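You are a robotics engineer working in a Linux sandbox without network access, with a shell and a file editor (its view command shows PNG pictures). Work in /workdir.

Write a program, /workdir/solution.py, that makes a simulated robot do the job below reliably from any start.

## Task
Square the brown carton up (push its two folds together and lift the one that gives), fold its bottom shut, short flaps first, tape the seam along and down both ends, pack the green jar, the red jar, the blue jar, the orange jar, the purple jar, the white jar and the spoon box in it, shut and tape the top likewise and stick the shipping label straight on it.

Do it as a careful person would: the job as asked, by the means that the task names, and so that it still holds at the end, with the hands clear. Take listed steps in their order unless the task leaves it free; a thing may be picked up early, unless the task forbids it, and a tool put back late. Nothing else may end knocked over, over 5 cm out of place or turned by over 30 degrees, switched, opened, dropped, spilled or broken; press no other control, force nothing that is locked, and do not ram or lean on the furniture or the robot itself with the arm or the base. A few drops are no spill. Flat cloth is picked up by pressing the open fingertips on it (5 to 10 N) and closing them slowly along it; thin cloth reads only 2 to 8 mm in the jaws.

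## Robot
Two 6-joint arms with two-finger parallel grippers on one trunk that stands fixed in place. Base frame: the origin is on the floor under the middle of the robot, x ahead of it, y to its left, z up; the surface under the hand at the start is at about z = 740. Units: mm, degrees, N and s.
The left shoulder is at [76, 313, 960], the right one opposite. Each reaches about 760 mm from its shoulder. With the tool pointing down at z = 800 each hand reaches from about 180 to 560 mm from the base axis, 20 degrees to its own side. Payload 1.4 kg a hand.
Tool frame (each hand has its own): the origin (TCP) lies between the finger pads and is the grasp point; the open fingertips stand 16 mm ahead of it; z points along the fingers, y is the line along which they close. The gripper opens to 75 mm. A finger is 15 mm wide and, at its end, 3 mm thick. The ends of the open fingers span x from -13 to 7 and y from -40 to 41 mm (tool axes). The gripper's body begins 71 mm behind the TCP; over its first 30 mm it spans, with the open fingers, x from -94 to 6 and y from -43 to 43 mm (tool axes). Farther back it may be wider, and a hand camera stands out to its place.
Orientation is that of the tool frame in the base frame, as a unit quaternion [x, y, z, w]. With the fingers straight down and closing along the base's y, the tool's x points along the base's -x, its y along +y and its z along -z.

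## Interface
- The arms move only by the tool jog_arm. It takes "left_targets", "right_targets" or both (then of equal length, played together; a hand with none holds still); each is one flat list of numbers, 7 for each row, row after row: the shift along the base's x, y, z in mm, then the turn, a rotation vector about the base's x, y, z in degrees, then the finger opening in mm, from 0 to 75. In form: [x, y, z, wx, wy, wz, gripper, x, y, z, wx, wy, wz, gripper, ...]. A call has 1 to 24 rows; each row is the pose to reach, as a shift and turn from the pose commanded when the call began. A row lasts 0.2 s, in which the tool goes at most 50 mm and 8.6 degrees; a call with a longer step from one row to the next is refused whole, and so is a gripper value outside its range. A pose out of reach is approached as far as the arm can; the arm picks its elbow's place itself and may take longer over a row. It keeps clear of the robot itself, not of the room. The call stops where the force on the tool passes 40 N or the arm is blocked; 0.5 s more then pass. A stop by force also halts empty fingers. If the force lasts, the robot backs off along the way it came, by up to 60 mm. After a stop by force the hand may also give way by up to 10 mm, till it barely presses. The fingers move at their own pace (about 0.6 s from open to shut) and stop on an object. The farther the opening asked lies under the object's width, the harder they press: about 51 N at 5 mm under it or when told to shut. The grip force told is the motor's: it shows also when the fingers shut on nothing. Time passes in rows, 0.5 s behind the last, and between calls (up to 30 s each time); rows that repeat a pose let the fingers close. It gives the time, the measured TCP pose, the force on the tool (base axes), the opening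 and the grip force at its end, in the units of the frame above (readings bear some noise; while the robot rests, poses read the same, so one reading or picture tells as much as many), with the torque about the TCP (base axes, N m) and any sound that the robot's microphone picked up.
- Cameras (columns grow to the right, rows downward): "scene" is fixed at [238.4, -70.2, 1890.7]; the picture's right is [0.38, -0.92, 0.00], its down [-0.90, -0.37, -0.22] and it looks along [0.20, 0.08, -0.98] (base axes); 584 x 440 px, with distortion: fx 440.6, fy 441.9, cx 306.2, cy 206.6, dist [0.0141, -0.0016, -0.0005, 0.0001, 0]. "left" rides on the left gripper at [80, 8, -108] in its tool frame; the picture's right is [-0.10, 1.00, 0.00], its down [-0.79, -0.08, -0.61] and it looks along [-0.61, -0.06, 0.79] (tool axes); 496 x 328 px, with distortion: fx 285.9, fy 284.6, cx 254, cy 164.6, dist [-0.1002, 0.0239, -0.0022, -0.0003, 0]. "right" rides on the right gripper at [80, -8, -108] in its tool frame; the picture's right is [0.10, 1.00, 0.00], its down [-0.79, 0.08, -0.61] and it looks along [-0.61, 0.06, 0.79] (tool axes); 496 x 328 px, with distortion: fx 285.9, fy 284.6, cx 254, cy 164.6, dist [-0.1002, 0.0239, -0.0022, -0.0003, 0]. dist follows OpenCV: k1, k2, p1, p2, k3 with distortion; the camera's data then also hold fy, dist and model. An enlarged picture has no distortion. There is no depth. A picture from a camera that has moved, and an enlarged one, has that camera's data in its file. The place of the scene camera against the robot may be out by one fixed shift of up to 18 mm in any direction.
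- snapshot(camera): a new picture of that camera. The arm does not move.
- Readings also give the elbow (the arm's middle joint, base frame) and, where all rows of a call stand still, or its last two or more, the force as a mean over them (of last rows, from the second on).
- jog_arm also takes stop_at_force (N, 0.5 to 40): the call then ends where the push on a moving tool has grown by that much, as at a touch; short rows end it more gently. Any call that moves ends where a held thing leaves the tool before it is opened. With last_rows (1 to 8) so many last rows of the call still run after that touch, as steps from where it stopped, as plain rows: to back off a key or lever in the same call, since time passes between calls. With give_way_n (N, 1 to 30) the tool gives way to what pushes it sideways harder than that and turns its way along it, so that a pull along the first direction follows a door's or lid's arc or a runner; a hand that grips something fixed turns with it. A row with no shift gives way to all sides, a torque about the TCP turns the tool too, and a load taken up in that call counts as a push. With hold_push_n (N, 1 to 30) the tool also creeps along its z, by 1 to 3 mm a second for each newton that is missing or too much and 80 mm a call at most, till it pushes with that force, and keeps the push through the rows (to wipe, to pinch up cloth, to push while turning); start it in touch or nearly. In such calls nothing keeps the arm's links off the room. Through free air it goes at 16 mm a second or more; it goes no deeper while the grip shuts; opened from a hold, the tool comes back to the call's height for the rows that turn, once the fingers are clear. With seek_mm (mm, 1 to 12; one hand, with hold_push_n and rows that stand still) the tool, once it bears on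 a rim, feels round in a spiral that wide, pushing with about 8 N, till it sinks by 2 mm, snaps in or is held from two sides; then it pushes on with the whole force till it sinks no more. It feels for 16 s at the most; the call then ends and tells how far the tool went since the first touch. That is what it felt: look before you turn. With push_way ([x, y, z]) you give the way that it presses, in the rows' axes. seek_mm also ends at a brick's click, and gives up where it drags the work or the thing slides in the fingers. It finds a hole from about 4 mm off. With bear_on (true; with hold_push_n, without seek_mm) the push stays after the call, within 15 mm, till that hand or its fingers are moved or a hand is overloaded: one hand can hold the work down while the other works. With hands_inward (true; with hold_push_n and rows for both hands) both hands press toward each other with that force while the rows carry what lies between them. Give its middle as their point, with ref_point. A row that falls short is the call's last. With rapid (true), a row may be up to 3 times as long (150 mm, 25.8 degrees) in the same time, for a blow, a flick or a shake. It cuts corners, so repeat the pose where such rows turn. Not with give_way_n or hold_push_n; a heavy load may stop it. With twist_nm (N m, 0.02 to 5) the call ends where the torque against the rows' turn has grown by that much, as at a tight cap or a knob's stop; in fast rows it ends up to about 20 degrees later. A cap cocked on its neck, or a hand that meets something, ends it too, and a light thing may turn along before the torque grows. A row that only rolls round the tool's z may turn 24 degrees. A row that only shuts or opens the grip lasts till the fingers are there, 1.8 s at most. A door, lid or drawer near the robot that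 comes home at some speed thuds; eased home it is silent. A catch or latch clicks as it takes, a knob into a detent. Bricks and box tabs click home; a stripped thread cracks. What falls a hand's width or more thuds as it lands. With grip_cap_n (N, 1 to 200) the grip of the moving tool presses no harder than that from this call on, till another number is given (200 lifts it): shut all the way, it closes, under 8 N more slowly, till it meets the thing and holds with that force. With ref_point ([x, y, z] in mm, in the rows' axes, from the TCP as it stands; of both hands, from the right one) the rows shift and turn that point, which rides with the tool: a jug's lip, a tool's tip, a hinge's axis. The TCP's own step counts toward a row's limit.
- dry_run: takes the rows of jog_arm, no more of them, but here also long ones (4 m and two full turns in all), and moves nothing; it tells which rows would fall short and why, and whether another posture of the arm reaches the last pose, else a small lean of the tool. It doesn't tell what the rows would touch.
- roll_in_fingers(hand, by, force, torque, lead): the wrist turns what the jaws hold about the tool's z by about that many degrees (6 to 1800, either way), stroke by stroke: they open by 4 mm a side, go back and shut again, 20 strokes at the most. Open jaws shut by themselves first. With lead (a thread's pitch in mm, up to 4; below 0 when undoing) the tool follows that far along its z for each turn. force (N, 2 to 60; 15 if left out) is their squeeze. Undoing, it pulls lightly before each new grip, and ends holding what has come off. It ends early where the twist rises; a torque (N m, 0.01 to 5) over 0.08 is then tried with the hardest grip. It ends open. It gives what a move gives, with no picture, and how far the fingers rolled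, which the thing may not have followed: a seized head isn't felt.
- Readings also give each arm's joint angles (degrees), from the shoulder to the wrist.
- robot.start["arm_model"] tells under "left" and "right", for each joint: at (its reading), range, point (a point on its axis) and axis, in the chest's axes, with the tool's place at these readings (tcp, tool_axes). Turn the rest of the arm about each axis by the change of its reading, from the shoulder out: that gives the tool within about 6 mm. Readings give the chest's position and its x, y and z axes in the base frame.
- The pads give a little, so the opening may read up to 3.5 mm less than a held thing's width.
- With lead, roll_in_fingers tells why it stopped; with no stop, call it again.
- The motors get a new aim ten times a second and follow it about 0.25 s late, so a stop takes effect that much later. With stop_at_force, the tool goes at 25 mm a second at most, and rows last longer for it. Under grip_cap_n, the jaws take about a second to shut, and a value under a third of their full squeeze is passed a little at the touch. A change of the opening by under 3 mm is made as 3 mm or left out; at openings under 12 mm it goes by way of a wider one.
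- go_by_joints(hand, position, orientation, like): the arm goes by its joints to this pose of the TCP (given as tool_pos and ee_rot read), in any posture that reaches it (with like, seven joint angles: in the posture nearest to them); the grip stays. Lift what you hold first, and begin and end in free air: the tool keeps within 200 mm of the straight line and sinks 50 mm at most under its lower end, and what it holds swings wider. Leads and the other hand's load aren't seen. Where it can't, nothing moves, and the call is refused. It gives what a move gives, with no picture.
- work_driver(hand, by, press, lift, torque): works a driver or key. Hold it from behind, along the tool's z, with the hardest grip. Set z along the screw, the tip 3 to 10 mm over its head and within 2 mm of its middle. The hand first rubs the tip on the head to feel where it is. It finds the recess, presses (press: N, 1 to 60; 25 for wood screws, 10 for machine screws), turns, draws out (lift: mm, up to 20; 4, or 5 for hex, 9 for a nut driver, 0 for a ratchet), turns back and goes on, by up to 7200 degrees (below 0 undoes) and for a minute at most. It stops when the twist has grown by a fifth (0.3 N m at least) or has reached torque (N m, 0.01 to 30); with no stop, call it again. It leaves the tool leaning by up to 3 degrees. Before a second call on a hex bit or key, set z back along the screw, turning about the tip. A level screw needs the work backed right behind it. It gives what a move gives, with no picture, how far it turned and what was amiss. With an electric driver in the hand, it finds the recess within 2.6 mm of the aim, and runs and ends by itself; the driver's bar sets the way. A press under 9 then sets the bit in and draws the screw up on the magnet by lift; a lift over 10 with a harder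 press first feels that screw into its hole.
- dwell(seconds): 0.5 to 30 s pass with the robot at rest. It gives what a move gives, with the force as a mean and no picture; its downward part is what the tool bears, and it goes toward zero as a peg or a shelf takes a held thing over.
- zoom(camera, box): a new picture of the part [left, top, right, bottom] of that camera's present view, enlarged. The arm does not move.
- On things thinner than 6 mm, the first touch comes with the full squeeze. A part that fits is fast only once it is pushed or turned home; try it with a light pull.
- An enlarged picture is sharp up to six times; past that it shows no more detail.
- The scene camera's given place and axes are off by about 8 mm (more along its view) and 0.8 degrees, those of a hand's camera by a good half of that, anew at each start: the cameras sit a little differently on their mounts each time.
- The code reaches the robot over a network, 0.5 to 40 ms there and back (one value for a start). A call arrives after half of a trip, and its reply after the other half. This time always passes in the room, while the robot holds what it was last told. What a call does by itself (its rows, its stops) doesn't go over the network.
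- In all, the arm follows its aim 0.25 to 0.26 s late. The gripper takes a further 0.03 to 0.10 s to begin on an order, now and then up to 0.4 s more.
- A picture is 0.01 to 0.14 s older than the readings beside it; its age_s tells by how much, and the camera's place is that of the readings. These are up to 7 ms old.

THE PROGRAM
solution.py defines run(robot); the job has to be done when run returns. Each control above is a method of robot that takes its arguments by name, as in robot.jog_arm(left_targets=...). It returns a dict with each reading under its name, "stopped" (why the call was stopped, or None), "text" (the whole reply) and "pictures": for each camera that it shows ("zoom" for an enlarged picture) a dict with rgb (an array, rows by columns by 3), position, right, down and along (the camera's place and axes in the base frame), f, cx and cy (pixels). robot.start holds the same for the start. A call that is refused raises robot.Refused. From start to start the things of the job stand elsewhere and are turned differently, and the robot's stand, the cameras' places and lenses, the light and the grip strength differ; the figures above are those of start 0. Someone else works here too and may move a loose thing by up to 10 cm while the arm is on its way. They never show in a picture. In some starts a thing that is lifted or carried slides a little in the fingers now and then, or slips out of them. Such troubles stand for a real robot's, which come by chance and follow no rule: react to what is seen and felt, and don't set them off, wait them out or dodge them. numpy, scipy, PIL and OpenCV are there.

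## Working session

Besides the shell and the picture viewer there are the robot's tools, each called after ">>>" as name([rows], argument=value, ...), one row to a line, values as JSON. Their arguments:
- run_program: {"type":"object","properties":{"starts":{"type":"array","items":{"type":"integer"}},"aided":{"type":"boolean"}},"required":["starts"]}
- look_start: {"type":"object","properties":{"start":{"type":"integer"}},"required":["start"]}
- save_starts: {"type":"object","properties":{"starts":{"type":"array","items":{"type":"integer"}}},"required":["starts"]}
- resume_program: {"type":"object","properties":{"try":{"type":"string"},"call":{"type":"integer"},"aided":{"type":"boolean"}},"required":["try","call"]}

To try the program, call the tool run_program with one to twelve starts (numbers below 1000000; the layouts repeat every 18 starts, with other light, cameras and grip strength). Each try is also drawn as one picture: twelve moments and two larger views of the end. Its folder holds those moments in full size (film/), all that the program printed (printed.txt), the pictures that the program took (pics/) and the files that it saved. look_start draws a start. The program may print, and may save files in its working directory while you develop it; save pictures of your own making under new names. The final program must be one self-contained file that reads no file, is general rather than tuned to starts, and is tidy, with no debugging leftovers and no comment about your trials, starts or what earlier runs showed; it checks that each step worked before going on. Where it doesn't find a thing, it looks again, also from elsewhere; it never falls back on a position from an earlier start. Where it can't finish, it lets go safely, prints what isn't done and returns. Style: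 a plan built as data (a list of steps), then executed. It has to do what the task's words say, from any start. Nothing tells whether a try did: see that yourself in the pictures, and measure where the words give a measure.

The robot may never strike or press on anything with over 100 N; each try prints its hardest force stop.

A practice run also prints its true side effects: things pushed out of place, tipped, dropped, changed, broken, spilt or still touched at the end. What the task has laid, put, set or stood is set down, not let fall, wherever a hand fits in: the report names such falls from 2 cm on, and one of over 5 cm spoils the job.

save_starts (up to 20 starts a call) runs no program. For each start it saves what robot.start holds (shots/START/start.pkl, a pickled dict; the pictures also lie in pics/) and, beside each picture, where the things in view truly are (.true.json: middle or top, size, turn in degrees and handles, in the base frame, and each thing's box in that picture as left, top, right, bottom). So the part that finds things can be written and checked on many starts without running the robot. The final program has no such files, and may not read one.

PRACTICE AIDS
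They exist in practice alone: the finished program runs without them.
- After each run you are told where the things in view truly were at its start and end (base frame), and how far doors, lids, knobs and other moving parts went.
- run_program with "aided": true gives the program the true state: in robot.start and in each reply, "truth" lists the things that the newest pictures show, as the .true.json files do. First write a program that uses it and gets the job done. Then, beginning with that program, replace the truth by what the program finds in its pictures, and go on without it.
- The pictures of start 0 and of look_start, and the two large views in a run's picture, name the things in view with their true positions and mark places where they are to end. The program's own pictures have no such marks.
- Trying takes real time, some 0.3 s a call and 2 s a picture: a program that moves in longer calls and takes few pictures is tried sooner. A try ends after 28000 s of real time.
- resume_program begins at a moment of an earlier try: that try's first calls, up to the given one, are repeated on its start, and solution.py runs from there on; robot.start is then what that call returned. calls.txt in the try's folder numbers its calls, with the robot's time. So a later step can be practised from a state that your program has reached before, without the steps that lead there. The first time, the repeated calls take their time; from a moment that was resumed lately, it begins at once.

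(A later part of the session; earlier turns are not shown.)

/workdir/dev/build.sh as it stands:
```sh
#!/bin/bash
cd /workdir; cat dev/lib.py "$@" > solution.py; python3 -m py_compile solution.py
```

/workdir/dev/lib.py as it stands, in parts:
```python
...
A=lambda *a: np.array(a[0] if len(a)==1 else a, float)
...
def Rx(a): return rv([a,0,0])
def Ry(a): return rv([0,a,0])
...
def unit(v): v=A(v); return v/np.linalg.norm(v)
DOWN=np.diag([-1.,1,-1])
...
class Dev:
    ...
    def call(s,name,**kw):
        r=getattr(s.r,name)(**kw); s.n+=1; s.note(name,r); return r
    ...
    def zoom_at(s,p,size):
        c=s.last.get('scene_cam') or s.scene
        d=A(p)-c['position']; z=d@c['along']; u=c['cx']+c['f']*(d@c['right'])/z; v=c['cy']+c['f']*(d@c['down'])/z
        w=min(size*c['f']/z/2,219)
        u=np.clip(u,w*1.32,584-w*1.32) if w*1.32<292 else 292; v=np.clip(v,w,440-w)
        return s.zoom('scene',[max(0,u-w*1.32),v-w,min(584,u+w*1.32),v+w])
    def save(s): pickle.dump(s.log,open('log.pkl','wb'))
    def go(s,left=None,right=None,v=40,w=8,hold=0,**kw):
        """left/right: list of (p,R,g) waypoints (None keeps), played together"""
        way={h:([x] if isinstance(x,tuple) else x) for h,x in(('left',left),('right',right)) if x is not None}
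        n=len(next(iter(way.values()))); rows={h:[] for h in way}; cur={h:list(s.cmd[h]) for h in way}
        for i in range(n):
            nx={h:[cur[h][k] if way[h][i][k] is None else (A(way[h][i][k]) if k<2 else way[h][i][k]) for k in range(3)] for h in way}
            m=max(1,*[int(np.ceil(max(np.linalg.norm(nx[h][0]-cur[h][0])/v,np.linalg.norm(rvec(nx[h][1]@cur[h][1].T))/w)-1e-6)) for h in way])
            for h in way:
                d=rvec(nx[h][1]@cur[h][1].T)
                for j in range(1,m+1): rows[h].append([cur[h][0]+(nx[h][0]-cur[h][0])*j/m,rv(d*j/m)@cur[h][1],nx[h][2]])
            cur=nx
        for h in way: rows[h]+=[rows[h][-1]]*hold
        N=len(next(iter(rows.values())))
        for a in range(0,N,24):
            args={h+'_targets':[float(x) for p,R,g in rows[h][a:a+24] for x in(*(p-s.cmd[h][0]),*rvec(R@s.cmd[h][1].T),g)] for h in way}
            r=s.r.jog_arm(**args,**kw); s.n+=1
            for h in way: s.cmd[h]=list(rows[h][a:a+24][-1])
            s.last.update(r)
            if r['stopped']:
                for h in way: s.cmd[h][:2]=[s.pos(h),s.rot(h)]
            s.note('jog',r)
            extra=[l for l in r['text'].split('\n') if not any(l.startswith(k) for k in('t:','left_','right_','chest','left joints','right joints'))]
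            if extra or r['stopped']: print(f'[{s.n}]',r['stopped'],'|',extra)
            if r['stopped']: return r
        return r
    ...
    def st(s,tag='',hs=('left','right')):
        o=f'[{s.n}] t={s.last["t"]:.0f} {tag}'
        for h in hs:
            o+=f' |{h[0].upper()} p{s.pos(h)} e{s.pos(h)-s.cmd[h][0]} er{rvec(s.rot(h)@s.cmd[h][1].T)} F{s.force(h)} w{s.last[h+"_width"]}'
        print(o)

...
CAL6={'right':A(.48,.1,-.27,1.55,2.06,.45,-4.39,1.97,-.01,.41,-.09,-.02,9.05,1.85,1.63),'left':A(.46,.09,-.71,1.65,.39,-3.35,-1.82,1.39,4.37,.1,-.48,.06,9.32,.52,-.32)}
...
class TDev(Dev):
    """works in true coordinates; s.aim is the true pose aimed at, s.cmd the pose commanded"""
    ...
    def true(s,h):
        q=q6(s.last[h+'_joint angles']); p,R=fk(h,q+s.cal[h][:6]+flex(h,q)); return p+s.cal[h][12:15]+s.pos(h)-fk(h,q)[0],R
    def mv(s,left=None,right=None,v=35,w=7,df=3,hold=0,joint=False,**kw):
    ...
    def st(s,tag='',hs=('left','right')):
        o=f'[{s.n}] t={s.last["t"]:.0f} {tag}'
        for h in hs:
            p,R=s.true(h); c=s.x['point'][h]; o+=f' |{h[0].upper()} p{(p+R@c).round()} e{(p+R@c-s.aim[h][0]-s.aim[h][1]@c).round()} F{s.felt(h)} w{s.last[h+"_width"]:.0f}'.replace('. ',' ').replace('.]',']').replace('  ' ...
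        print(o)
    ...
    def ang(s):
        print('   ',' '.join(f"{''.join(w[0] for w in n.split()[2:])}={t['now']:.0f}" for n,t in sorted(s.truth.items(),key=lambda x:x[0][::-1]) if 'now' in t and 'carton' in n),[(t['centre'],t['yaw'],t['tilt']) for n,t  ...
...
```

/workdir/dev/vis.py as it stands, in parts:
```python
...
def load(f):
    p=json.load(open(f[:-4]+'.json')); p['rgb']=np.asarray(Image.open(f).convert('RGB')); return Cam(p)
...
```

View /workdir/pics/m.png

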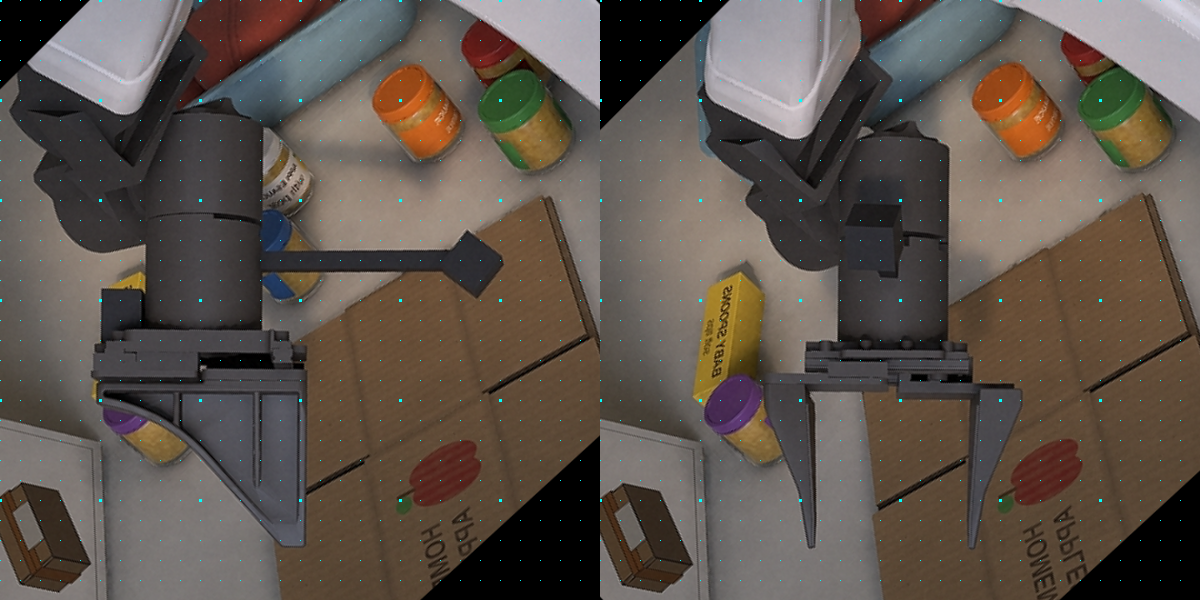

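```bash
cd /workdir
python3 - <<'E'
import pickle
for r in('008_start6','009_start6'):
  L=pickle.load(open(f'/workdir/runs/{r}/log.pkl','rb'))
  print([(e['n'],[t['now'] for t in e['truth'] if t['name'].endswith('left wall')]) for e in L if e['kind']=='jog'])
E
python3 - <<'E'
import json,glob,numpy as np
for s in range(18):
    T={}
    for f in glob.glob(f'/workdir/shots/{s}/pics/*.true.json'):
        d=json.load(open(f))
        for t in (d if isinstance(d,list) else d.get('things',d)): T[t['name']]=t
    c=T.get('brown carton'); 
    if not c: print(s,'no carton'); continue
    a=np.radians(c['yaw']+90); R=np.array([[np.cos(a),-np.sin(a)],[np.sin(a),np.cos(a)]]); C=np.array(c['centre'][:2])+R@[0,-75]
    o=f"{s} C{C.round()} yaw{c['yaw']+90:.0f} "
    for n,t in T.items():
        if 'carton' in n: continue
        p=(np.array(t['handles'][0][:2] if 'gun' in n else t['centre'][:2])-C)@R
        o+=f" {n.split()[0][:3] if 'gun' not in n else 'GUN'}({p[0]:.0f},{p[1]:.0f}"+(f",{(t['yaw']-c['yaw']-90+180)%360-180:.0f}" if 'jar' not in n else '')+')'
    print(o)
E
```

```text
[(1, [2.0]), (2, [2.0]), (3, [2.0]), (4, [2.0]), (5, [2.0]), (6, [2.0]), (7, [2.0]), (8, [2.0])]
[(1, []), (4, []), (7, []), (10, [2.0]), (11, [2.0]), (12, [2.0]), (13, [2.0]), (14, [2.5]), (15, [2.5]), (16, [2.7]), (17, [2.8])]
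0 no carton
1 C[452.  -8.] yaw9  gre(-128,222) red(-94,394) blu(-88,304) ora(6,316) pur(152,74) whi(251,304) spo(115,252,37) shi(71,-428,-110)
2 C[401.  59.] yaw2  gre(32,238) red(127,327) blu(260,259) ora(16,360) pur(-94,267) whi(209,36) spo(184,153,123) shi(72,-441,-91)
3 C[259. 144.] yaw-6  gre(23,257) red(-67,269) blu(110,206) ora(239,135) pur(234,-28) whi(118,300) spo(306,268,-2) shi(206,-458,-82)
4 C[431. -19.] yaw12  gre(105,233) red(15,451) blu(205,275) ora(390,187) pur(-4,260) whi(89,327) spo(280,195,-98) shi(151,-454,-107)
5 C[ 473. -120.] yaw0  gre(159,265) red(127,372) blu(36,280) ora(162,185) pur(204,58) whi(242,279) spo(21,374,-18) shi(110,-395,-90)
6 C[373. -70.] yaw0  gre(-129,231) red(-131,306) blu(76,250) ora(-56,309) pur(202,163) whi(73,349) spo(227,274,100) shi(110,-395,-90)
7 C[315. -71.] yaw-1  gre(-110,227) red(106,259) blu(1,245) ora(-77,353) pur(209,41) whi(202,173) spo(228,286,25) shi(109,-405,-94)
8 C[352. -17.] yaw-2  gre(94,225) red(-18,329) blu(131,311) ora(234,248) pur(213,149) whi(-67,237) spo(220,-75,-113) shi(161,-414,-89)
9 C[448.  82.] yaw14  gre(-63,262) red(5,369) blu(78,239) ora(283,312) pur(195,88) whi(116,358) spo(172,274,-95) shi(12,-430,-97)
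10 C[309.  52.] yaw-5  gre(-4,288) red(-78,393) blu(107,298) ora(75,379) pur(227,209) whi(198,330) spo(309,344,53) shi(195,-364,-88)
11 C[482.  77.] yaw23  gre(32,368) red(-12,461) blu(110,219) ora(18,271) pur(156,-46) whi(203,317) spo(158,85,88) shi(-71,-410,-117) bea(-252,-531,-113) thu(-284,-593,-113) lab(-48,-420,-117) GUN(-166,-226,-22)
12 C[391. -20.] yaw-1  gre(-154,298) red(-78,328) blu(-132,223) ora(19,396) pur(189,313) whi(73,244) spo(176,45,93) shi(134,-403,-91)
13 C[360.  97.] yaw2  gre(-153,159) red(-87,335) blu(23,227) ora(19,341) pur(153,211) whi(104,297) spo(275,264,100) shi(39,-434,-94)
14 C[518. -22.] yaw0  gre(-144,246) red(-60,247) blu(184,86) ora(262,309) pur(59,286) whi(161,236) spo(185,337,92) shi(31,-412,-85)
15 C[ 448. -125.] yaw19  gre(351,214) red(41,398) blu(-1,257) ora(109,311) pur(192,307) whi(170,210) spo(266,192,55) shi(4,-422,-104)
16 C[497. -58.] yaw-3  gre(-123,262) red(6,240) blu(222,93) ora(182,187) pur(263,231) whi(-8,325) spo(148,294,131) shi(68,-416,-82)
17 C[306.   6.] yaw-2  gre(-37,322) red(42,325) blu(247,77) ora(-89,426) pur(279,244) whi(-42,238) spo(152,261,168) shi(150,-426,-85)
```

```bash
cd /workdir; cat >> dev/lib.py <<'E'
def at(p,R,c,g=0,F=None): return (A(p)-R@A(c),R,g,F)
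E
cat > dev/e6.py <<'E'
def run(robot):
    d=TDev(robot,CAL6)
    try:
        C=A(373,-70,0); RL=Rx(-25)@Ry(-10)@DOWN; RR=Rx(25)@Ry(-15)@DOWN
        cl=A(0,-3,16); cr=A(0,3,16); d.x['point']={'left':cl,'right':cr}
        L=C+[-15,185,742.5]; B=C+[-15,-35,743.5]
        arc=lambda t: B+150*A(0,-np.cos(np.radians(t)),np.sin(np.radians(t)))
        R0=arc(2)+[0,0,1]
        d.mv(left=at(L+[0,6,130],RL,cl),right=at(R0+[0,-6,130],RR,cr),joint=True)
        d.mv(left=at(L+[0,6,0],RL,cl),right=at(R0+[0,-6,0],RR,cr),v=15,hold=2); d.st('down')
        for t,f in((2,4),(2,10),(3,12),(5,12),(8,10),(14,6),(25,4),(45,3),(70,2),(88,2),(98,1)):
            P=arc(t)+[0,0,1]; u=unit(L-P)
            d.mv(left=at(L,RL,cl,0,-f*u+[0,0,-1]),right=at(P,RR,cr,0,f*u),v=10,hold=1); d.st(f't{t} f{f}'); d.ang()
        d.zoom_at(C+[0,0,800],420)
        d.mv(left=at(L+[0,15,20],RL,cl,0,[0,0,0]),right=at(P+[0,-60,30],RR,cr,0,[0,0,0]),v=10,hold=3); d.ang()
        d.mv(left=at(L+[0,80,180],RL,cl),right=at(P+[0,-250,60],RR,cr)); d.call('dwell',seconds=5); d.zoom_at(C+[0,0,800],420); d.ang()
    finally: d.save()
E
dev/build.sh dev/e6.py
```

```text
(no output)
```

>>> run_program(starts=[6], aided=true)

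```text
start 6: the program ran to its end; ended at 29 s after 18 calls; force stops 0; side effects: none; picture: runs/011_start6/film.png
truly, at the start (base frame, mm): brown carton middle [373.0, 5.0, 742.0], turned -90.0 degrees; green jar middle [244.0, 161.0, 768.0], turned 162.0 degrees; brown carton inside top [333.0, 5.0, 818.0], turned -90.0 degrees; red jar middle [242.0, 236.0, 768.0], turned 97.0 degrees; blue jar middle [449.0, 180.0, 768.0], turned 134.0 degrees; orange jar middle [317.0, 239.0, 768.0], turned -89.0 degrees; purple jar middle [575.0, 93.0, 768.0], turned -171.0 degrees; white jar middle [446.0, 279.0, 768.0], turned -28.0 degrees; spoon box middle [600.0, 204.0, 756.0], turned 100.0 degrees; shipping label middle [483.0, -465.0, 815.0], turned -90.0 degrees; brown carton front bottom flap middle [289.0, 5.0, 742.0], turned to 0.0 degrees (shut 90.0, open 0.0); brown carton left bottom flap middle [293.0, 40.0, 748.0], turned to 0.0 degrees (shut 90.0, open 0.0); brown carton back bottom flap middle [289.0, -145.0, 751.0], turned to 0.0 degrees (shut 90.0, open 0.0); brown carton left wall middle [373.0, 40.0, 748.0], turned to 2.0 degrees (shut 90.0, open 0.0); brown carton back wall middle [373.0, -145.0, 751.0], turned to 178.0 degrees (shut 90.0, open 0.0); brown carton right bottom flap middle [293.0, -180.0, 744.0], turned to -0.0 degrees (shut 90.0, open 0.0)
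truly, at the end (base frame, mm): brown carton middle [373.0, 8.0, 742.0], turned -90.0 degrees; green jar middle [244.0, 161.0, 768.0], turned 162.0 degrees; brown carton inside top [334.0, 8.0, 818.0], turned -90.0 degrees; red jar middle [242.0, 236.0, 768.0], turned 97.0 degrees; blue jar middle [449.0, 180.0, 768.0], turned 134.0 degrees; orange jar middle [317.0, 239.0, 768.0], turned -89.0 degrees; purple jar middle [575.0, 93.0, 768.0], turned -171.0 degrees; white jar middle [446.0, 279.0, 768.0], turned -28.0 degrees; spoon box middle [600.0, 204.0, 756.0], turned 100.0 degrees; shipping label middle [483.0, -465.0, 815.0], turned -90.0 degrees; brown carton left wall middle [373.0, 61.0, 793.0], turned to 39.1 degrees (shut 90.0, open 0.0); brown carton left bottom flap middle [293.0, 62.0, 793.0], turned to 0.0 degrees (shut 90.0, open 0.0); red tape gun middle [406.0, -331.0, 769.0], turned 2.0 degrees; brown carton left top flap middle [453.0, 61.0, 792.0], turned to 0.5 degrees (shut 90.0, open 0.0); brown carton right wall middle [372.0, -161.0, 790.0], turned to 39.1 degrees (shut 90.0, open 0.0); brown carton right bottom flap middle [293.0, -161.0, 789.0], turned to -0.0 degrees (shut 90.0, open 0.0)
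truly, parts that move: brown carton front bottom flap turns from 90 (shut) to 0 (open) degrees: 0 at the start, 0 to 0 on the way, 0 at the end; brown carton left bottom flap turns from 90 (shut) to 0 (open) degrees: 0 at the start, 0 to 0 on the way, 0 at the end; brown carton back bottom flap turns from 90 (shut) to 0 (open) degrees: 0 at the start, 0 to 0 on the way, 0 at the end; brown carton left wall turns from 90 (shut) to 0 (open) degrees: 2 at the start, 2 to 102.5 on the way, 39.1 at the end; brown carton back wall turns from 90 (shut) to 0 (open) degrees: 178 at the start, 77.5 to 178 on the way, 140.9 at the end; brown carton right bottom flap turns from 90 (shut) to 0 (open) degrees: -0 at the start, -0 to -0 on the way, -0 at the end; brown carton right wall turns from 90 (shut) to 0 (open) degrees: 2 at the start, 2 to 102.5 on the way, 39.1 at the end; brown carton left top flap turns from 90 (shut) to 0 (open) degrees: 0 at the start, 0 to 0.5 on the way, 0.5 at the end
[2] t=5 down |L p[358 121 743] e[0 0 0] F[ 0.1 -0.4 -0.4] w0 |R p[ 358 -261 751] e[-0 -0 1] F[ 0.8 1.6 -2.8] w0
[3] t=6 t2 f4 |L p[357 114 743] e[-1 -1 1] F[ 0.4 -4.1 -2 ] w0 |R p[ 356 -252 751] e[-2 3 2] F[ 0.4 3.6 -0.6] w0
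    bw=178 lw=2 rw=2 bbf=0 lbf=0 rbf=-0 fbf=0 [([373.0, 7.0, 742.0], -90.0, 0)]
[4] t=7 t2 f10 |L p[358 112 744] e[-0 -3 1] F[ 0.4 -10.4 -2.8] w0 |R p[ 355 -250 752] e[-3 4 2] F[ 0.2 9 -0.4] w0
    bw=178 lw=2 rw=2 bbf=0 lbf=0 rbf=-0 fbf=0 [([373.0, 7.0, 742.0], -90.0, 0)]
[5] t=8 t3 f12 |L p[358 112 744] e[-0 -3 2] F[ 0.6 -12.8 -3.2] w0 |R p[ 355 -250 753] e[-3 4 1] F[-0.3 8.7 3.7] w0
    bw=178 lw=2 rw=2 bbf=0 lbf=0 rbf=-0 fbf=0 [([373.0, 7.0, 742.0], -90.0, 0)]
[6] t=9 t5 f12 |L p[358 112 744] e[ 0 -3 2] F[ 0.4 -12.2 -1.6] w0 |R p[ 355 -250 757] e[-3 5 -0] F[-0.8 7.6 5.7] w0
    bw=176 lw=4 rw=4 bbf=0 lbf=0 rbf=-0 fbf=0 [([373.0, 6.0, 742.0], -90.0, 0)]
[7] t=10 t8 f10 |L p[359 112 744] e[ 1 -3 2] F[ 0 -9.8 -1.2] w0 |R p[ 355 -250 765] e[-3 3 -0] F[0 7.9 1.9] w0
    bw=175 lw=5 rw=5 bbf=0 lbf=0 rbf=-0 fbf=0 [([374.0, 6.0, 744.0], -91.0, 1)]
[8] t=11 t14 f6 |L p[359 113 743] e[ 1 -2 1] F[ 0 -6.2 -1.4] w0 |R p[ 356 -249 780] e[-2 1 -1] F[0.1 5.3 0.5] w0
    bw=175 lw=5 rw=5 bbf=0 lbf=0 rbf=-0 fbf=0 [([374.0, 7.0, 748.0], -90.0, 3)]
[9] t=12 t25 f4 |L p[359 114 743] e[ 1 -1 1] F[-0.2 -4 -1.1] w0 |R p[ 358 -246 805] e[-0 -5 -2] F[ 0.2 5.6 -0.2] w0
    bw=175 lw=5 rw=5 bbf=0 lbf=0 rbf=-0 fbf=0 [([375.0, 7.0, 756.0], -90.0, 7)]
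[10] t=14 t45 f3 |L p[359 116 743] e[1 1 0] F[ 0.3 -4.8 -2.5] w0 |R p[ 358 -219 846] e[ 0 -8 -4] F[-0.5 4.4 2.3] w0
    bw=145 lw=35 rw=35 bbf=0 lbf=0 rbf=-0 fbf=0 ltf=0 [([375.0, 8.0, 747.0], -90.0, 2)]
[11] t=16 t70 f2 |L p[359 116 743] e[1 1 0] F[-0 -3.9 -3.1] w0 |R p[ 358 -156 885] e[-0 -0 -1] F[-0.2 1.4 0.1] w0
    bw=111 lw=69 rw=69 bbf=0 lbf=0 rbf=-0 fbf=0 ltf=0 [([375.0, 7.0, 743.0], -90.0, 1)]
[12] t=18 t88 f2 |L p[359 116 743] e[1 1 0] F[-0 -3.3 -2.3] w0 |R p[ 358 -108 896] e[-0 2 2] F[-0.2 1.2 -1.3] w0
    bw=92 lw=88 rw=88 bbf=0 lbf=0 rbf=-0 fbf=0 ltf=0 [([375.0, 7.0, 743.0], -90.0, 1)]
[13] t=19 t98 f1 |L p[359 117 742] e[ 1 2 -0] F[ 0.4 -3 -3.6] w0 |R p[358 -88 894] e[-0 -4 1] F[ 0.6 5.1 -5.6] w0
    bw=78 lw=102 rw=102 bbf=0 lbf=0 rbf=-0 fbf=0 ltf=0 [([375.0, -9.0, 744.0], -90.0, 1)]
    bw=141 lw=39 rw=39 bbf=0 lbf=0 rbf=-0 fbf=0 ltf=0 [([373.0, 8.0, 742.0], -90.0, 0)]
    bw=141 lw=39 rw=39 bbf=0 lbf=0 rbf=-0 fbf=0 ltf=0 [([373.0, 8.0, 742.0], -90.0, 0)]
```

```bash
cd /workdir; cat > dev/e7.py <<'E'
def sd(a): return np.sin(np.radians(a))
def cd(a): return np.cos(np.radians(a))
def run(robot):
    d=TDev(robot,CAL6)
    try:
        C=A(373,-70,0); RL=Rx(-25)@Ry(-10)@DOWN; RR=Rx(25)@Ry(-15)@DOWN
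        cl=A(0,-3,16); cr=A(0,3,16); d.x['point']={'left':cl,'right':cr}
        L0=C+[-15,185,742.5]
        sh=lambda t: A(0,-120*(1-cd(min(t,90))),0)
        arc=lambda t: C+[-15,-35,743.5]+150*A(0,-cd(t),sd(t))+sh(t)
        R0=arc(2)+[0,0,1]
        d.mv(left=at(L0+[0,6,130],RL,cl),right=at(R0+[0,-6,130],RR,cr),joint=True)
        d.mv(left=at(L0+[0,6,0],RL,cl),right=at(R0+[0,-6,0],RR,cr),v=15,hold=2)
        for t,f in((2,4),(2,12),(5,13),(8,13),(14,12),(25,8),(45,4),(60,3)):
            P=arc(t)+[0,0,1]; L=L0+sh(t); u=unit(L-P)
            d.mv(left=at(L,RL,cl,0,-f*u+[0,0,-1]),right=at(P,RR,cr,0,f*u),v=10); d.ang()
        c0=A(0,0,16); R2=Rx(35)@Ry(-15)@DOWN
        def cage(t,F,back=0):
            b=A(0,cd(t/2),-sd(t/2)); return at(arc(t)+b*(15*cd(t/2)/sd(t/2)-3.5/sd(t/2)-back),Rx(90-max(t,90)/2)@Ry(-15)@DOWN,c0,30,F)
        d.mv(left=at(L,RL,cl,0,[0,0,-1]),right=at(P+[0,-50,-15],RR,cr,0,[0,0,0]),v=10,hold=2); d.ang()
        d.x['point']['right']=c0
        d.mv(right=at(arc(20)+[0,-30,15],Rx(60)@Ry(-15)@DOWN,c0,30),hold=2); d.zoom_at(C+[0,0,800],420)
        for t in(25,45,70,90,100):
            d.mv(left=at(L0+sh(t),RL,cl,0,[0,-1,-1]),right=cage(t,[0,1,-1-3*(t>90)]),v=12); d.st(f't{t}'); d.ang()
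        d.mv(left=at(L0+sh(t)+[0,130,130],RL,cl,0,[0,0,0]),hold=1); d.st('left off'); d.ang(); d.zoom_at(C+[0,0,800],420)
        for t in(115,130,145,130,115,100,90,80,70):
            d.mv(right=cage(t,[0,0,-1 if t>100 else 0]),v=12,hold=1); d.st(f't{t}',['right']); d.ang()
        d.mv(right=cage(70,[0,0,0],50),hold=3); d.ang(); d.zoom_at(C+[0,0,800],420)
    finally: d.save()
E
dev/build.sh dev/e7.py
```

```text
(no output)
```

>>> run_program(starts=[6], aided=true)

```text
start 6: the program ran to its end; ended at 40 s after 31 calls; force stops 6, the hardest at 45 N; side effects: none; picture: runs/012_start6/film.png
truly, at the start (base frame, mm): brown carton middle [373.0, 5.0, 742.0], turned -90.0 degrees; green jar middle [244.0, 161.0, 768.0], turned 162.0 degrees; brown carton inside top [333.0, 5.0, 818.0], turned -90.0 degrees; red jar middle [242.0, 236.0, 768.0], turned 97.0 degrees; blue jar middle [449.0, 180.0, 768.0], turned 134.0 degrees; orange jar middle [317.0, 239.0, 768.0], turned -89.0 degrees; purple jar middle [575.0, 93.0, 768.0], turned -171.0 degrees; white jar middle [446.0, 279.0, 768.0], turned -28.0 degrees; spoon box middle [600.0, 204.0, 756.0], turned 100.0 degrees; shipping label middle [483.0, -465.0, 815.0], turned -90.0 degrees; brown carton front bottom flap middle [289.0, 5.0, 742.0], turned to 0.0 degrees (shut 90.0, open 0.0); brown carton left bottom flap middle [293.0, 40.0, 748.0], turned to 0.0 degrees (shut 90.0, open 0.0); brown carton back bottom flap middle [289.0, -145.0, 751.0], turned to 0.0 degrees (shut 90.0, open 0.0); brown carton left wall middle [373.0, 40.0, 748.0], turned to 2.0 degrees (shut 90.0, open 0.0); brown carton back wall middle [373.0, -145.0, 751.0], turned to 178.0 degrees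 (shut 90.0, open 0.0); brown carton right bottom flap middle [293.0, -180.0, 744.0], turned to -0.0 degrees (shut 90.0, open 0.0)
truly, at the end (base frame, mm): brown carton middle [383.0, 128.0, 742.0], turned -92.0 degrees; green jar middle [239.0, 175.0, 768.0], turned 177.0 degrees; brown carton inside top [344.0, 129.0, 818.0], turned -92.0 degrees; red jar middle [241.0, 236.0, 768.0], turned 98.0 degrees; blue jar middle [453.0, 258.0, 768.0], turned 142.0 degrees; orange jar middle [317.0, 263.0, 768.0], turned -88.0 degrees; purple jar middle [575.0, 93.0, 768.0], turned -171.0 degrees; white jar middle [443.0, 304.0, 768.0], turned -20.0 degrees; spoon box middle [600.0, 204.0, 756.0], turned 100.0 degrees; shipping label middle [483.0, -465.0, 815.0], turned -90.0 degrees; brown carton left wall middle [384.0, 163.0, 750.0], turned to 3.1 degrees (shut 90.0, open 0.0); brown carton left bottom flap middle [304.0, 165.0, 750.0], turned to -0.3 degrees (shut 90.0, open 0.0); brown carton front bottom flap middle [300.0, 130.0, 742.0], turned to 0.7 degrees (shut 90.0, open 0.0); red tape gun middle [406.0, -331.0, 769.0], turned 2.0 degrees; brown carton left top flap middle [464.0, 161.0, 750.0], turned to 0.2 degrees (shut 90.0, open 0.0); brown carton front top flap middle [467.0, 125.0, 742.0], turned to 0.2 degrees (shut 90.0, open 0.0)
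truly, parts that move: brown carton front bottom flap turns from 90 (shut) to 0 (open) degrees: 0 at the start, 0 to 0.9 on the way, 0.7 at the end; brown carton left bottom flap turns from 90 (shut) to 0 (open) degrees: 0 at the start, -0.3 to 0 on the way, -0.3 at the end; brown carton back bottom flap turns from 90 (shut) to 0 (open) degrees: 0 at the start, 0 to 0.1 on the way, 0.1 at the end; brown carton left wall turns from 90 (shut) to 0 (open) degrees: 2 at the start, 2 to 30.7 on the way, 3.1 at the end; brown carton back wall turns from 90 (shut) to 0 (open) degrees: 178 at the start, 149.3 to 178 on the way, 176.9 at the end; brown carton right bottom flap turns from 90 (shut) to 0 (open) degrees: -0 at the start, -0.1 to -0 on the way, -0.1 at the end; brown carton right wall turns from 90 (shut) to 0 (open) degrees: 2 at the start, 2 to 30.7 on the way, 3.1 at the end; brown carton left top flap turns from 90 (shut) to 0 (open) degrees: 0 at the start, 0 to 0.2 on the way, 0.2 at the end
p[357 107 741] e[ 0 -0 -0] F[ 0 -0.2 -0.8] w0 |R p[ 363 -219 852] e[ 0 -0 -0] F[ 0.1 -0.1 0.1] w31
    bw=162 lw=18 rw=18 bbf=0 lbf=0 rbf=-0 fbf=1 ltf=0 [([377.0, -2.0, 763.0], -89.0, 11)]
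[19] None | ['stops so far: 6, the hardest at 45 N']
[19] t=26 left off |L p[356 120 870] e[-2 -5 -2] F[-0.6 9.2 11.2] w0 |R p[ 363 -218 852] e[ 0 0 -0] F[ 0.1 -0.1 0.1] w31
    bw=162 lw=18 rw=18 bbf=0 lbf=0 rbf=-0 fbf=1 ltf=0 [([376.0, -2.0, 763.0], -89.0, 11)]
[21] None | ['stops so far: 6, the hardest at 45 N']
[21] t=28 t115 |R p[ 356 -159 874] e[-2 -1 -1] F[ 0.5 0.6 -2 ] w31
    bw=162 lw=18 rw=18 bbf=0 lbf=0 rbf=-0 fbf=1 ltf=0 [([376.0, 50.0, 771.0], -91.0, 15)]
[22] None | ['stops so far: 6, the hardest at 45 N']
[22] t=29 t130 |R p[ 355 -127 856] e[-3 -0 0] F[ 1.2 1.2 -4 ] w29
    bw=168 lw=12 rw=12 bbf=0 lbf=0 rbf=-0 fbf=1 ltf=0 [([382.0, 95.0, 769.0], -92.0, 14)]
[23] None | ['stops so far: 6, the hardest at 45 N']
[23] t=30 t145 |R p[ 355 -102 829] e[-3 -0 0] F[ 1 -0.2 -2.7] w30
    bw=174 lw=6 rw=6 bbf=0 lbf=0 rbf=-0 fbf=1 ltf=0 [([383.0, 131.0, 765.0], -92.0, 12)]
[24] None | ['stops so far: 6, the hardest at 45 N']
[24] t=32 t130 |R p[ 357 -127 856] e[-1 1 1] F[ 0.4 0.1 -1.3] w28
    bw=177 lw=3 rw=3 bbf=0 lbf=-0 rbf=-0 fbf=1 ltf=0 [([383.0, 128.0, 742.0], -92.0, 0)]
[25] None | ['stops so far: 6, the hardest at 45 N']
[25] t=34 t115 |R p[ 356 -158 875] e[-2 1 -0] F[ 0.5 0.1 -1 ] w28
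    bw=177 lw=3 rw=3 bbf=0 lbf=-0 rbf=-0 fbf=1 ltf=0 ftf=0 [([383.0, 128.0, 742.0], -92.0, 0)]
[26] None | ['stops so far: 6, the hardest at 45 N']
[26] t=35 t100 |R p[ 358 -192 887] e[-0 2 1] F[-0 -0.7 0.1] w28
    bw=177 lw=3 rw=3 bbf=0 lbf=-0 rbf=-0 fbf=1 ltf=0 ftf=0 [([383.0, 128.0, 742.0], -92.0, 0)]
[27] None | ['stops so far: 6, the hardest at 45 N']
[27] t=36 t90 |R p[ 358 -216 888] e[0 2 1] F[ 0.2 -0.4 -0.4] w28
    bw=177 lw=3 rw=3 bbf=0 lbf=-0 rbf=-0 fbf=1 ltf=0 ftf=0 [([383.0, 128.0, 742.0], -92.0, 0)]
[28] None | ['stops so far: 6, the hardest at 45 N']
[28] t=37 t80 |R p[ 358 -219 885] e[-0 1 2] F[ 0.5 0.7 -1.4] w28
    bw=177 lw=3 rw=3 bbf=0 lbf=-0 rbf=-0 fbf=1 ltf=0 ftf=0 [([383.0, 128.0, 742.0], -92.0, 0)]
[29] None | ['stops so far: 6, the hardest at 45 N']
[29] t=38 t70 |R p[ 357 -221 878] e[-1 2 2] F[ 0.5 -0 -0.8] w28
    bw=177 lw=3 rw=3 bbf=0 lbf=-0 rbf=-0 fbf=1 ltf=0 ftf=0 [([383.0, 128.0, 742.0], -92.0, 0)]
[30] None | ['stops so far: 6, the hardest at 45 N']
    bw=177 lw=3 rw=3 bbf=0 lbf=-0 rbf=-0 fbf=1 ltf=0 ftf=0 [([383.0, 128.0, 742.0], -92.0, 0)]
```

```bash
cd /workdir; head -24 runs/012_start6/printed.txt | cut -c1-200; sed -i "s/if not any(l.startswith(k) for k in('t:',/if not any(l.startswith(k) for k in('stop','t:',/" dev/lib.py
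```

```text
    bw=178 lw=2 rw=2 bbf=0 lbf=0 rbf=-0 fbf=0 [([373.0, 6.0, 742.0], -90.0, 0)]
    bw=178 lw=2 rw=2 bbf=0 lbf=0 rbf=-0 fbf=0 [([373.0, 6.0, 742.0], -90.0, 0)]
    bw=176 lw=4 rw=4 bbf=0 lbf=0 rbf=-0 fbf=0 [([374.0, 6.0, 742.0], -91.0, 0)]
    bw=172 lw=8 rw=8 bbf=0 lbf=0 rbf=-0 fbf=0 [([374.0, 5.0, 742.0], -91.0, 0)]
    bw=166 lw=14 rw=14 bbf=0 lbf=0 rbf=-0 fbf=0 [([374.0, 3.0, 742.0], -91.0, 0)]
    bw=156 lw=24 rw=24 bbf=0 lbf=0 rbf=-0 fbf=0 [([374.0, -5.0, 742.0], -91.0, 0)]
    bw=149 lw=31 rw=31 bbf=0 lbf=0 rbf=-0 fbf=0 ltf=0 [([373.0, -14.0, 751.0], -91.0, 5)]
[10] stopped in row 3 (left hand): the force on the tool passed its limit at 42 N (the readings are from after the stop); the commanded pose is now the measured one | ['stops so far: 1, the hardest at
    bw=153 lw=27 rw=27 bbf=0 lbf=0 rbf=-0 fbf=0 ltf=0 [([375.0, -17.0, 755.0], -90.0, 7)]
[11] stopped in row 5 (left hand): the force on the tool passed its limit at 44 N (the readings are from after the stop); the commanded pose is now the measured one | ['stops so far: 2, the hardest at
    bw=153 lw=18 rw=18 bbf=0 lbf=0 rbf=-0 fbf=1 ltf=0 [([375.0, -18.0, 744.0], -90.0, 1)]
[12] None | ['stops so far: 2, the hardest at 44 N']
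[14] None | ['stops so far: 2, the hardest at 44 N']
[14] t=19 t25 |L p[358 107 742] e[-0 3 -1] F[ 0.3 -3.2 -3.9] w0 |R p[ 370 -215 795] e[ 12 -13 -1] F[ 3.8 21.2 -18.6] w34
    bw=156 lw=24 rw=24 bbf=0 lbf=0 rbf=-0 fbf=1 ltf=0 [([379.0, 1.0, 742.0], -88.0, 0)]
[15] stopped in row 4 (left hand): the force on the tool passed its limit at 44 N (the readings are from after the stop); the commanded pose is now the measured one | ['stops so far: 3, the hardest at
[15] t=20 t45 |L p[358 107 742] e[-0 -0 0] F[ 0.1 -0.5 -0.8] w0 |R p[ 366 -221 819] e[0 0 0] F[-0.4 -1.2 1.1] w29
    bw=161 lw=19 rw=19 bbf=0 lbf=0 rbf=-0 fbf=1 ltf=0 [([378.0, -1.0, 753.0], -89.0, 6)]
[16] stopped in row 4 (left hand): the force on the tool passed its limit at 45 N (the readings are from after the stop); the commanded pose is now the measured one | ['stops so far: 4, the hardest at
[16] t=21 t70 |L p[358 107 742] e[ 0 -0 -0] F[0 0.3 0.7] w0 |R p[ 363 -222 834] e[0 0 0] F[-0.3 -0.8 0.8] w31
    bw=162 lw=18 rw=18 bbf=0 lbf=0 rbf=-0 fbf=1 ltf=0 [([377.0, -3.0, 757.0], -89.0, 8)]
[17] stopped in row 4 (left hand): the force on the tool passed its limit at 45 N (the readings are from after the stop); the commanded pose is now the measured one | ['stops so far: 5, the hardest at
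[17] t=22 t90 |L p[358 106 741] e[-0 -0 0] F[-0.1 0.1 0.3] w0 |R p[ 362 -221 845] e[-0 0 0] F[-0.3 -0.7 0.6] w31
    bw=162 lw=18 rw=18 bbf=0 lbf=0 rbf=-0 fbf=1 ltf=0 [([376.0, -3.0, 760.0], -90.0, 10)]
```

View /workdir/runs/012_start6/film.png

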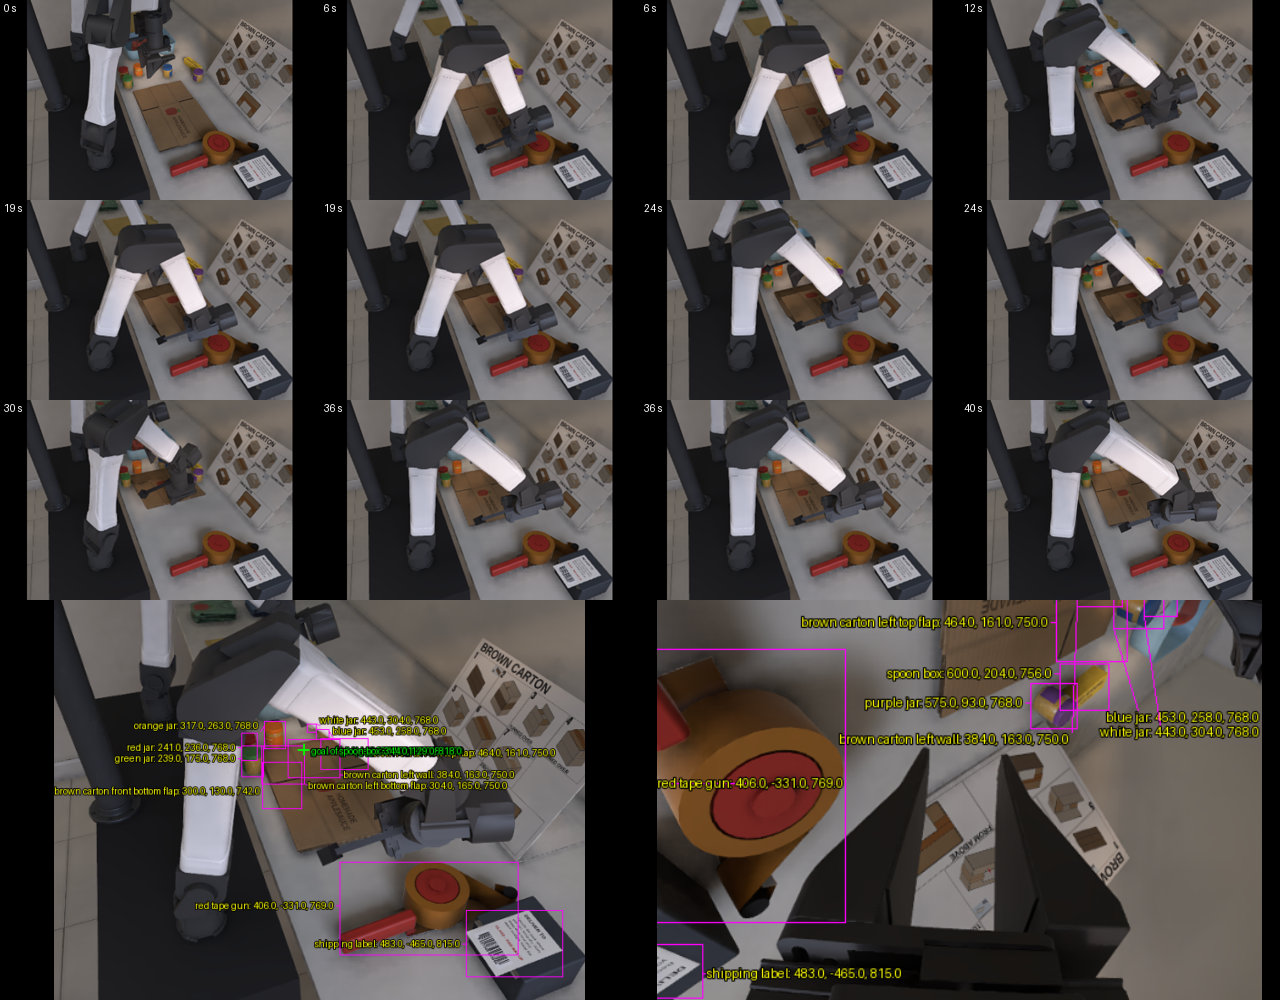

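```bash
cd /workdir
cat >> dev/lib.py <<'E'
def sd(a): return np.sin(np.radians(a))
def cd(a): return np.cos(np.radians(a))
E
cat > dev/e7.py <<'E'
def run(robot):
    d=TDev(robot,CAL6)
    try:
        lam=22; w=34
        C=A(373,-70,0); RL=Rx(-25)@Ry(-10)@DOWN; RR=Rx(lam)@Ry(-15)@DOWN
        cl=A(0,-3,16); cr=A(0,-w/2,16); d.x['point']={'left':cl,'right':cr}
        L0=C+[-15,185,742.8]
        sh=lambda t: A(0,-np.interp(t,[55,95],[0,120]),0)
        def arc(t):
            dz=np.interp(t,[20,70],[1,3.5-w*sd(lam)]); n=A(0,-sd(t),-cd(t))
            return C+[-15,-35,743.5]+150*A(0,-cd(t),sd(t))+sh(t)+[0,0,dz]+[0,-np.interp(t,[20,70],[0,1])*(3.5+dz*cd(max(t,70)))/sd(max(t,70)),0]
        R0=arc(2)
        d.mv(left=at(L0+[0,6,130],RL,cl),right=at(R0+[0,-6,130],RR,cr,w),joint=True)
        d.mv(left=at(L0+[0,6,0],RL,cl),right=at(R0+[0,-6,0],RR,cr,w),v=15,hold=2)
        for t,f in((2,4),(2,12),(5,13),(8,13),(14,12),(25,11),(35,8),(45,5),(55,3),(70,2),(85,2),(100,2)):
            P=arc(t); L=L0+sh(t)+[0,np.interp(t,[45,100],[0,5]),np.interp(t,[45,70],[0,4])]; u=unit(L-P)
            d.mv(left=at(L,RL,cl,0,-f*u*[1,1,0]),right=at(P,RR,cr,w,f*u+[0,0,-3*(t>90)]),v=10); d.ang()
        d.st()
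        d.mv(left=at(L+[0,130,130],RL,cl,0,[0,0,0]),hold=1); d.st('left off'); d.ang(); d.zoom_at(C+[0,0,800],420)
        for t in(115,130,145,130,115,100,90,80):
            d.mv(right=at(arc(t),RR,cr,w,[0,0,-1 if t>100 else 0]),v=12,hold=1); d.st(f't{t}',['right']); d.ang()
        d.mv(right=at(arc(80)+[0,-60,30],RR,cr,w),hold=3); d.ang(); d.zoom_at(C+[0,0,800],420)
    finally: d.save()
E
dev/build.sh dev/e7.py
```

```text
(no output)
```

>>> run_program(starts=[6], aided=true)

```text
start 6: the program ran to its end; ended at 31 s after 26 calls; force stops 2, the hardest at 44 N; side effects: none; picture: runs/013_start6/film.png
truly, at the start (base frame, mm): brown carton middle [373.0, 5.0, 742.0], turned -90.0 degrees; green jar middle [244.0, 161.0, 768.0], turned 162.0 degrees; brown carton inside top [333.0, 5.0, 818.0], turned -90.0 degrees; red jar middle [242.0, 236.0, 768.0], turned 97.0 degrees; blue jar middle [449.0, 180.0, 768.0], turned 134.0 degrees; orange jar middle [317.0, 239.0, 768.0], turned -89.0 degrees; purple jar middle [575.0, 93.0, 768.0], turned -171.0 degrees; white jar middle [446.0, 279.0, 768.0], turned -28.0 degrees; spoon box middle [600.0, 204.0, 756.0], turned 100.0 degrees; shipping label middle [483.0, -465.0, 815.0], turned -90.0 degrees; brown carton front bottom flap middle [289.0, 5.0, 742.0], turned to 0.0 degrees (shut 90.0, open 0.0); brown carton left bottom flap middle [293.0, 40.0, 748.0], turned to 0.0 degrees (shut 90.0, open 0.0); brown carton back bottom flap middle [289.0, -145.0, 751.0], turned to 0.0 degrees (shut 90.0, open 0.0); brown carton left wall middle [373.0, 40.0, 748.0], turned to 2.0 degrees (shut 90.0, open 0.0); brown carton back wall middle [373.0, -145.0, 751.0], turned to 178.0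 degrees (shut 90.0, open 0.0); brown carton right bottom flap middle [293.0, -180.0, 744.0], turned to -0.0 degrees (shut 90.0, open 0.0)
truly, at the end (base frame, mm): brown carton middle [366.0, 15.0, 742.0], turned -88.0 degrees; green jar middle [244.0, 161.0, 768.0], turned 162.0 degrees; brown carton inside top [327.0, 14.0, 819.0], turned -88.0 degrees; red jar middle [242.0, 236.0, 768.0], turned 97.0 degrees; blue jar middle [449.0, 180.0, 768.0], turned 134.0 degrees; orange jar middle [317.0, 239.0, 768.0], turned -89.0 degrees; purple jar middle [575.0, 93.0, 768.0], turned -171.0 degrees; white jar middle [446.0, 279.0, 768.0], turned -28.0 degrees; spoon box middle [600.0, 204.0, 756.0], turned 100.0 degrees; shipping label middle [483.0, -465.0, 815.0], turned -90.0 degrees; brown carton left wall middle [364.0, 54.0, 767.0], turned to 16.2 degrees (shut 90.0, open 0.0); brown carton left bottom flap middle [285.0, 50.0, 767.0], turned to 0.1 degrees (shut 90.0, open 0.0); brown carton left top flap middle [444.0, 57.0, 766.0], turned to 0.1 degrees (shut 90.0, open 0.0); brown carton right wall middle [374.0, -167.0, 763.0], turned to 16.2 degrees (shut 90.0, open 0.0); brown carton back wall middle [372.0, -128.0, 788.0], turned to 163.8 degrees (shut 90.0, open 0.0); red tape gun middle [406.0, -331.0, 769.0], turned 2.0 degrees
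truly, parts that move: brown carton front bottom flap turns from 90 (shut) to 0 (open) degrees: 0 at the start, 0 to 0 on the way, 0 at the end; brown carton left bottom flap turns from 90 (shut) to 0 (open) degrees: 0 at the start, 0 to 0.1 on the way, 0.1 at the end; brown carton back bottom flap turns from 90 (shut) to 0 (open) degrees: 0 at the start, 0 to 0.1 on the way, 0.1 at the end; brown carton left wall turns from 90 (shut) to 0 (open) degrees: 2 at the start, 2 to 59.2 on the way, 16.2 at the end; brown carton back wall turns from 90 (shut) to 0 (open) degrees: 178 at the start, 120.8 to 178 on the way, 163.8 at the end; brown carton right bottom flap turns from 90 (shut) to 0 (open) degrees: -0 at the start, -0.1 to -0 on the way, -0.1 at the end; brown carton right wall turns from 90 (shut) to 0 (open) degrees: 2 at the start, 2 to 59.2 on the way, 16.2 at the end; brown carton back top flap turns from 90 (shut) to 0 (open) degrees: 0 at the start, 0 to 0 on the way, 0 at the end
0 rbf=-0 fbf=0 [([373.0, 5.0, 742.0], -90.0, 0)]
    bw=140 lw=40 rw=40 bbf=0 lbf=0 rbf=-0 fbf=0 [([373.0, 5.0, 742.0], -90.0, 0)]
    bw=131 lw=49 rw=49 bbf=0 lbf=0 rbf=-0 fbf=0 [([373.0, 8.0, 742.0], -90.0, 0)]
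    bw=121 lw=59 rw=59 bbf=0 lbf=0 rbf=-0 fbf=0 [([373.0, -16.0, 742.0], -90.0, 0)]
[13] stopped in row 3 (left hand): the force on the tool passed its limit at 40 N (the readings are from after the stop); the commanded pose is now the measured one | []
    bw=121 lw=59 rw=59 bbf=0 lbf=0 rbf=-0 fbf=0 [([373.0, -24.0, 742.0], -90.0, 0)]
[14] stopped in row 6 (left hand): the force on the tool passed its limit at 44 N (the readings are from after the stop); the commanded pose is now the measured one | []
    bw=123 lw=57 rw=57 bbf=0 lbf=0 rbf=-0 fbf=0 [([373.0, -24.0, 744.0], -90.0, 1)]
[14] t=18  |L p[358 86 741] e[ 0 0 -0] F[-0.1 0.3 0.6] w0 |R p[ 357 -211 876] e[ 0 -0 0] F[ 0  0.1 -0.3] w34
[15] t=20 left off |L p[357 126 875] e[-1 -4 -1] F[-0.6 6.8 7.7] w0 |R p[ 357 -210 877] e[-0 1 0] F[ 0.1 -0.4 -0.4] w34
    bw=164 lw=16 rw=16 bbf=0 lbf=0 rbf=-0 fbf=0 [([366.0, 15.0, 742.0], -88.0, 0)]
[17] t=21 t115 |R p[ 355 -168 870] e[-3 2 -0] F[ 0 -1.5 1.2] w34
    bw=164 lw=16 rw=16 bbf=0 lbf=0 rbf=-0 fbf=0 btf=0 [([366.0, 15.0, 742.0], -88.0, 0)]
[18] t=23 t130 |R p[ 356 -138 850] e[-2 3 0] F[-0.1 -1.6 0.6] w34
    bw=164 lw=16 rw=16 bbf=0 lbf=0 rbf=-0 fbf=0 btf=0 [([366.0, 15.0, 742.0], -88.0, 0)]
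[19] t=24 t145 |R p[ 355 -119 821] e[-3 2 1] F[ 0.7 -0.5 -1.9] w34
    bw=164 lw=16 rw=16 bbf=0 lbf=0 rbf=-0 fbf=0 btf=0 rtf=-0 [([366.0, 15.0, 742.0], -88.0, 0)]
[20] t=25 t130 |R p[ 356 -138 848] e[-2 2 -2] F[-0.9 -3.2 5.1] w34
    bw=164 lw=16 rw=16 bbf=0 lbf=0 rbf=-0 fbf=0 btf=0 rtf=-0 [([366.0, 15.0, 742.0], -88.0, 0)]
[21] t=26 t115 |R p[ 356 -167 869] e[-2 2 -1] F[-0.5 -2.5 3.3] w34
    bw=164 lw=16 rw=16 bbf=0 lbf=0 rbf=-0 fbf=0 btf=0 rtf=-0 [([366.0, 15.0, 742.0], -88.0, 0)]
[22] t=28 t100 |R p[ 357 -201 882] e[-1 3 0] F[-0.7 -2.3 3.1] w34
    bw=164 lw=16 rw=16 bbf=0 lbf=0 rbf=-0 fbf=0 btf=0 rtf=-0 [([366.0, 15.0, 742.0], -88.0, 0)]
[23] t=29 t90 |R p[ 357 -210 885] e[-1 3 0] F[-0.4 -2  1.9] w34
    bw=164 lw=16 rw=16 bbf=0 lbf=0 rbf=-0 fbf=0 btf=0 rtf=-0 [([366.0, 15.0, 742.0], -88.0, 0)]
[24] t=30 t80 |R p[ 357 -205 884] e[-1 3 2] F[ 0.4 -0.6 -2 ] w34
    bw=164 lw=16 rw=16 bbf=0 lbf=0 rbf=-0 fbf=0 btf=0 rtf=-0 [([366.0, 15.0, 742.0], -88.0, 0)]
    bw=164 lw=16 rw=16 bbf=0 lbf=0 rbf=-0 fbf=0 btf=0 ltf=0 rtf=-0 [([366.0, 15.0, 742.0], -88.0, 0)]
```

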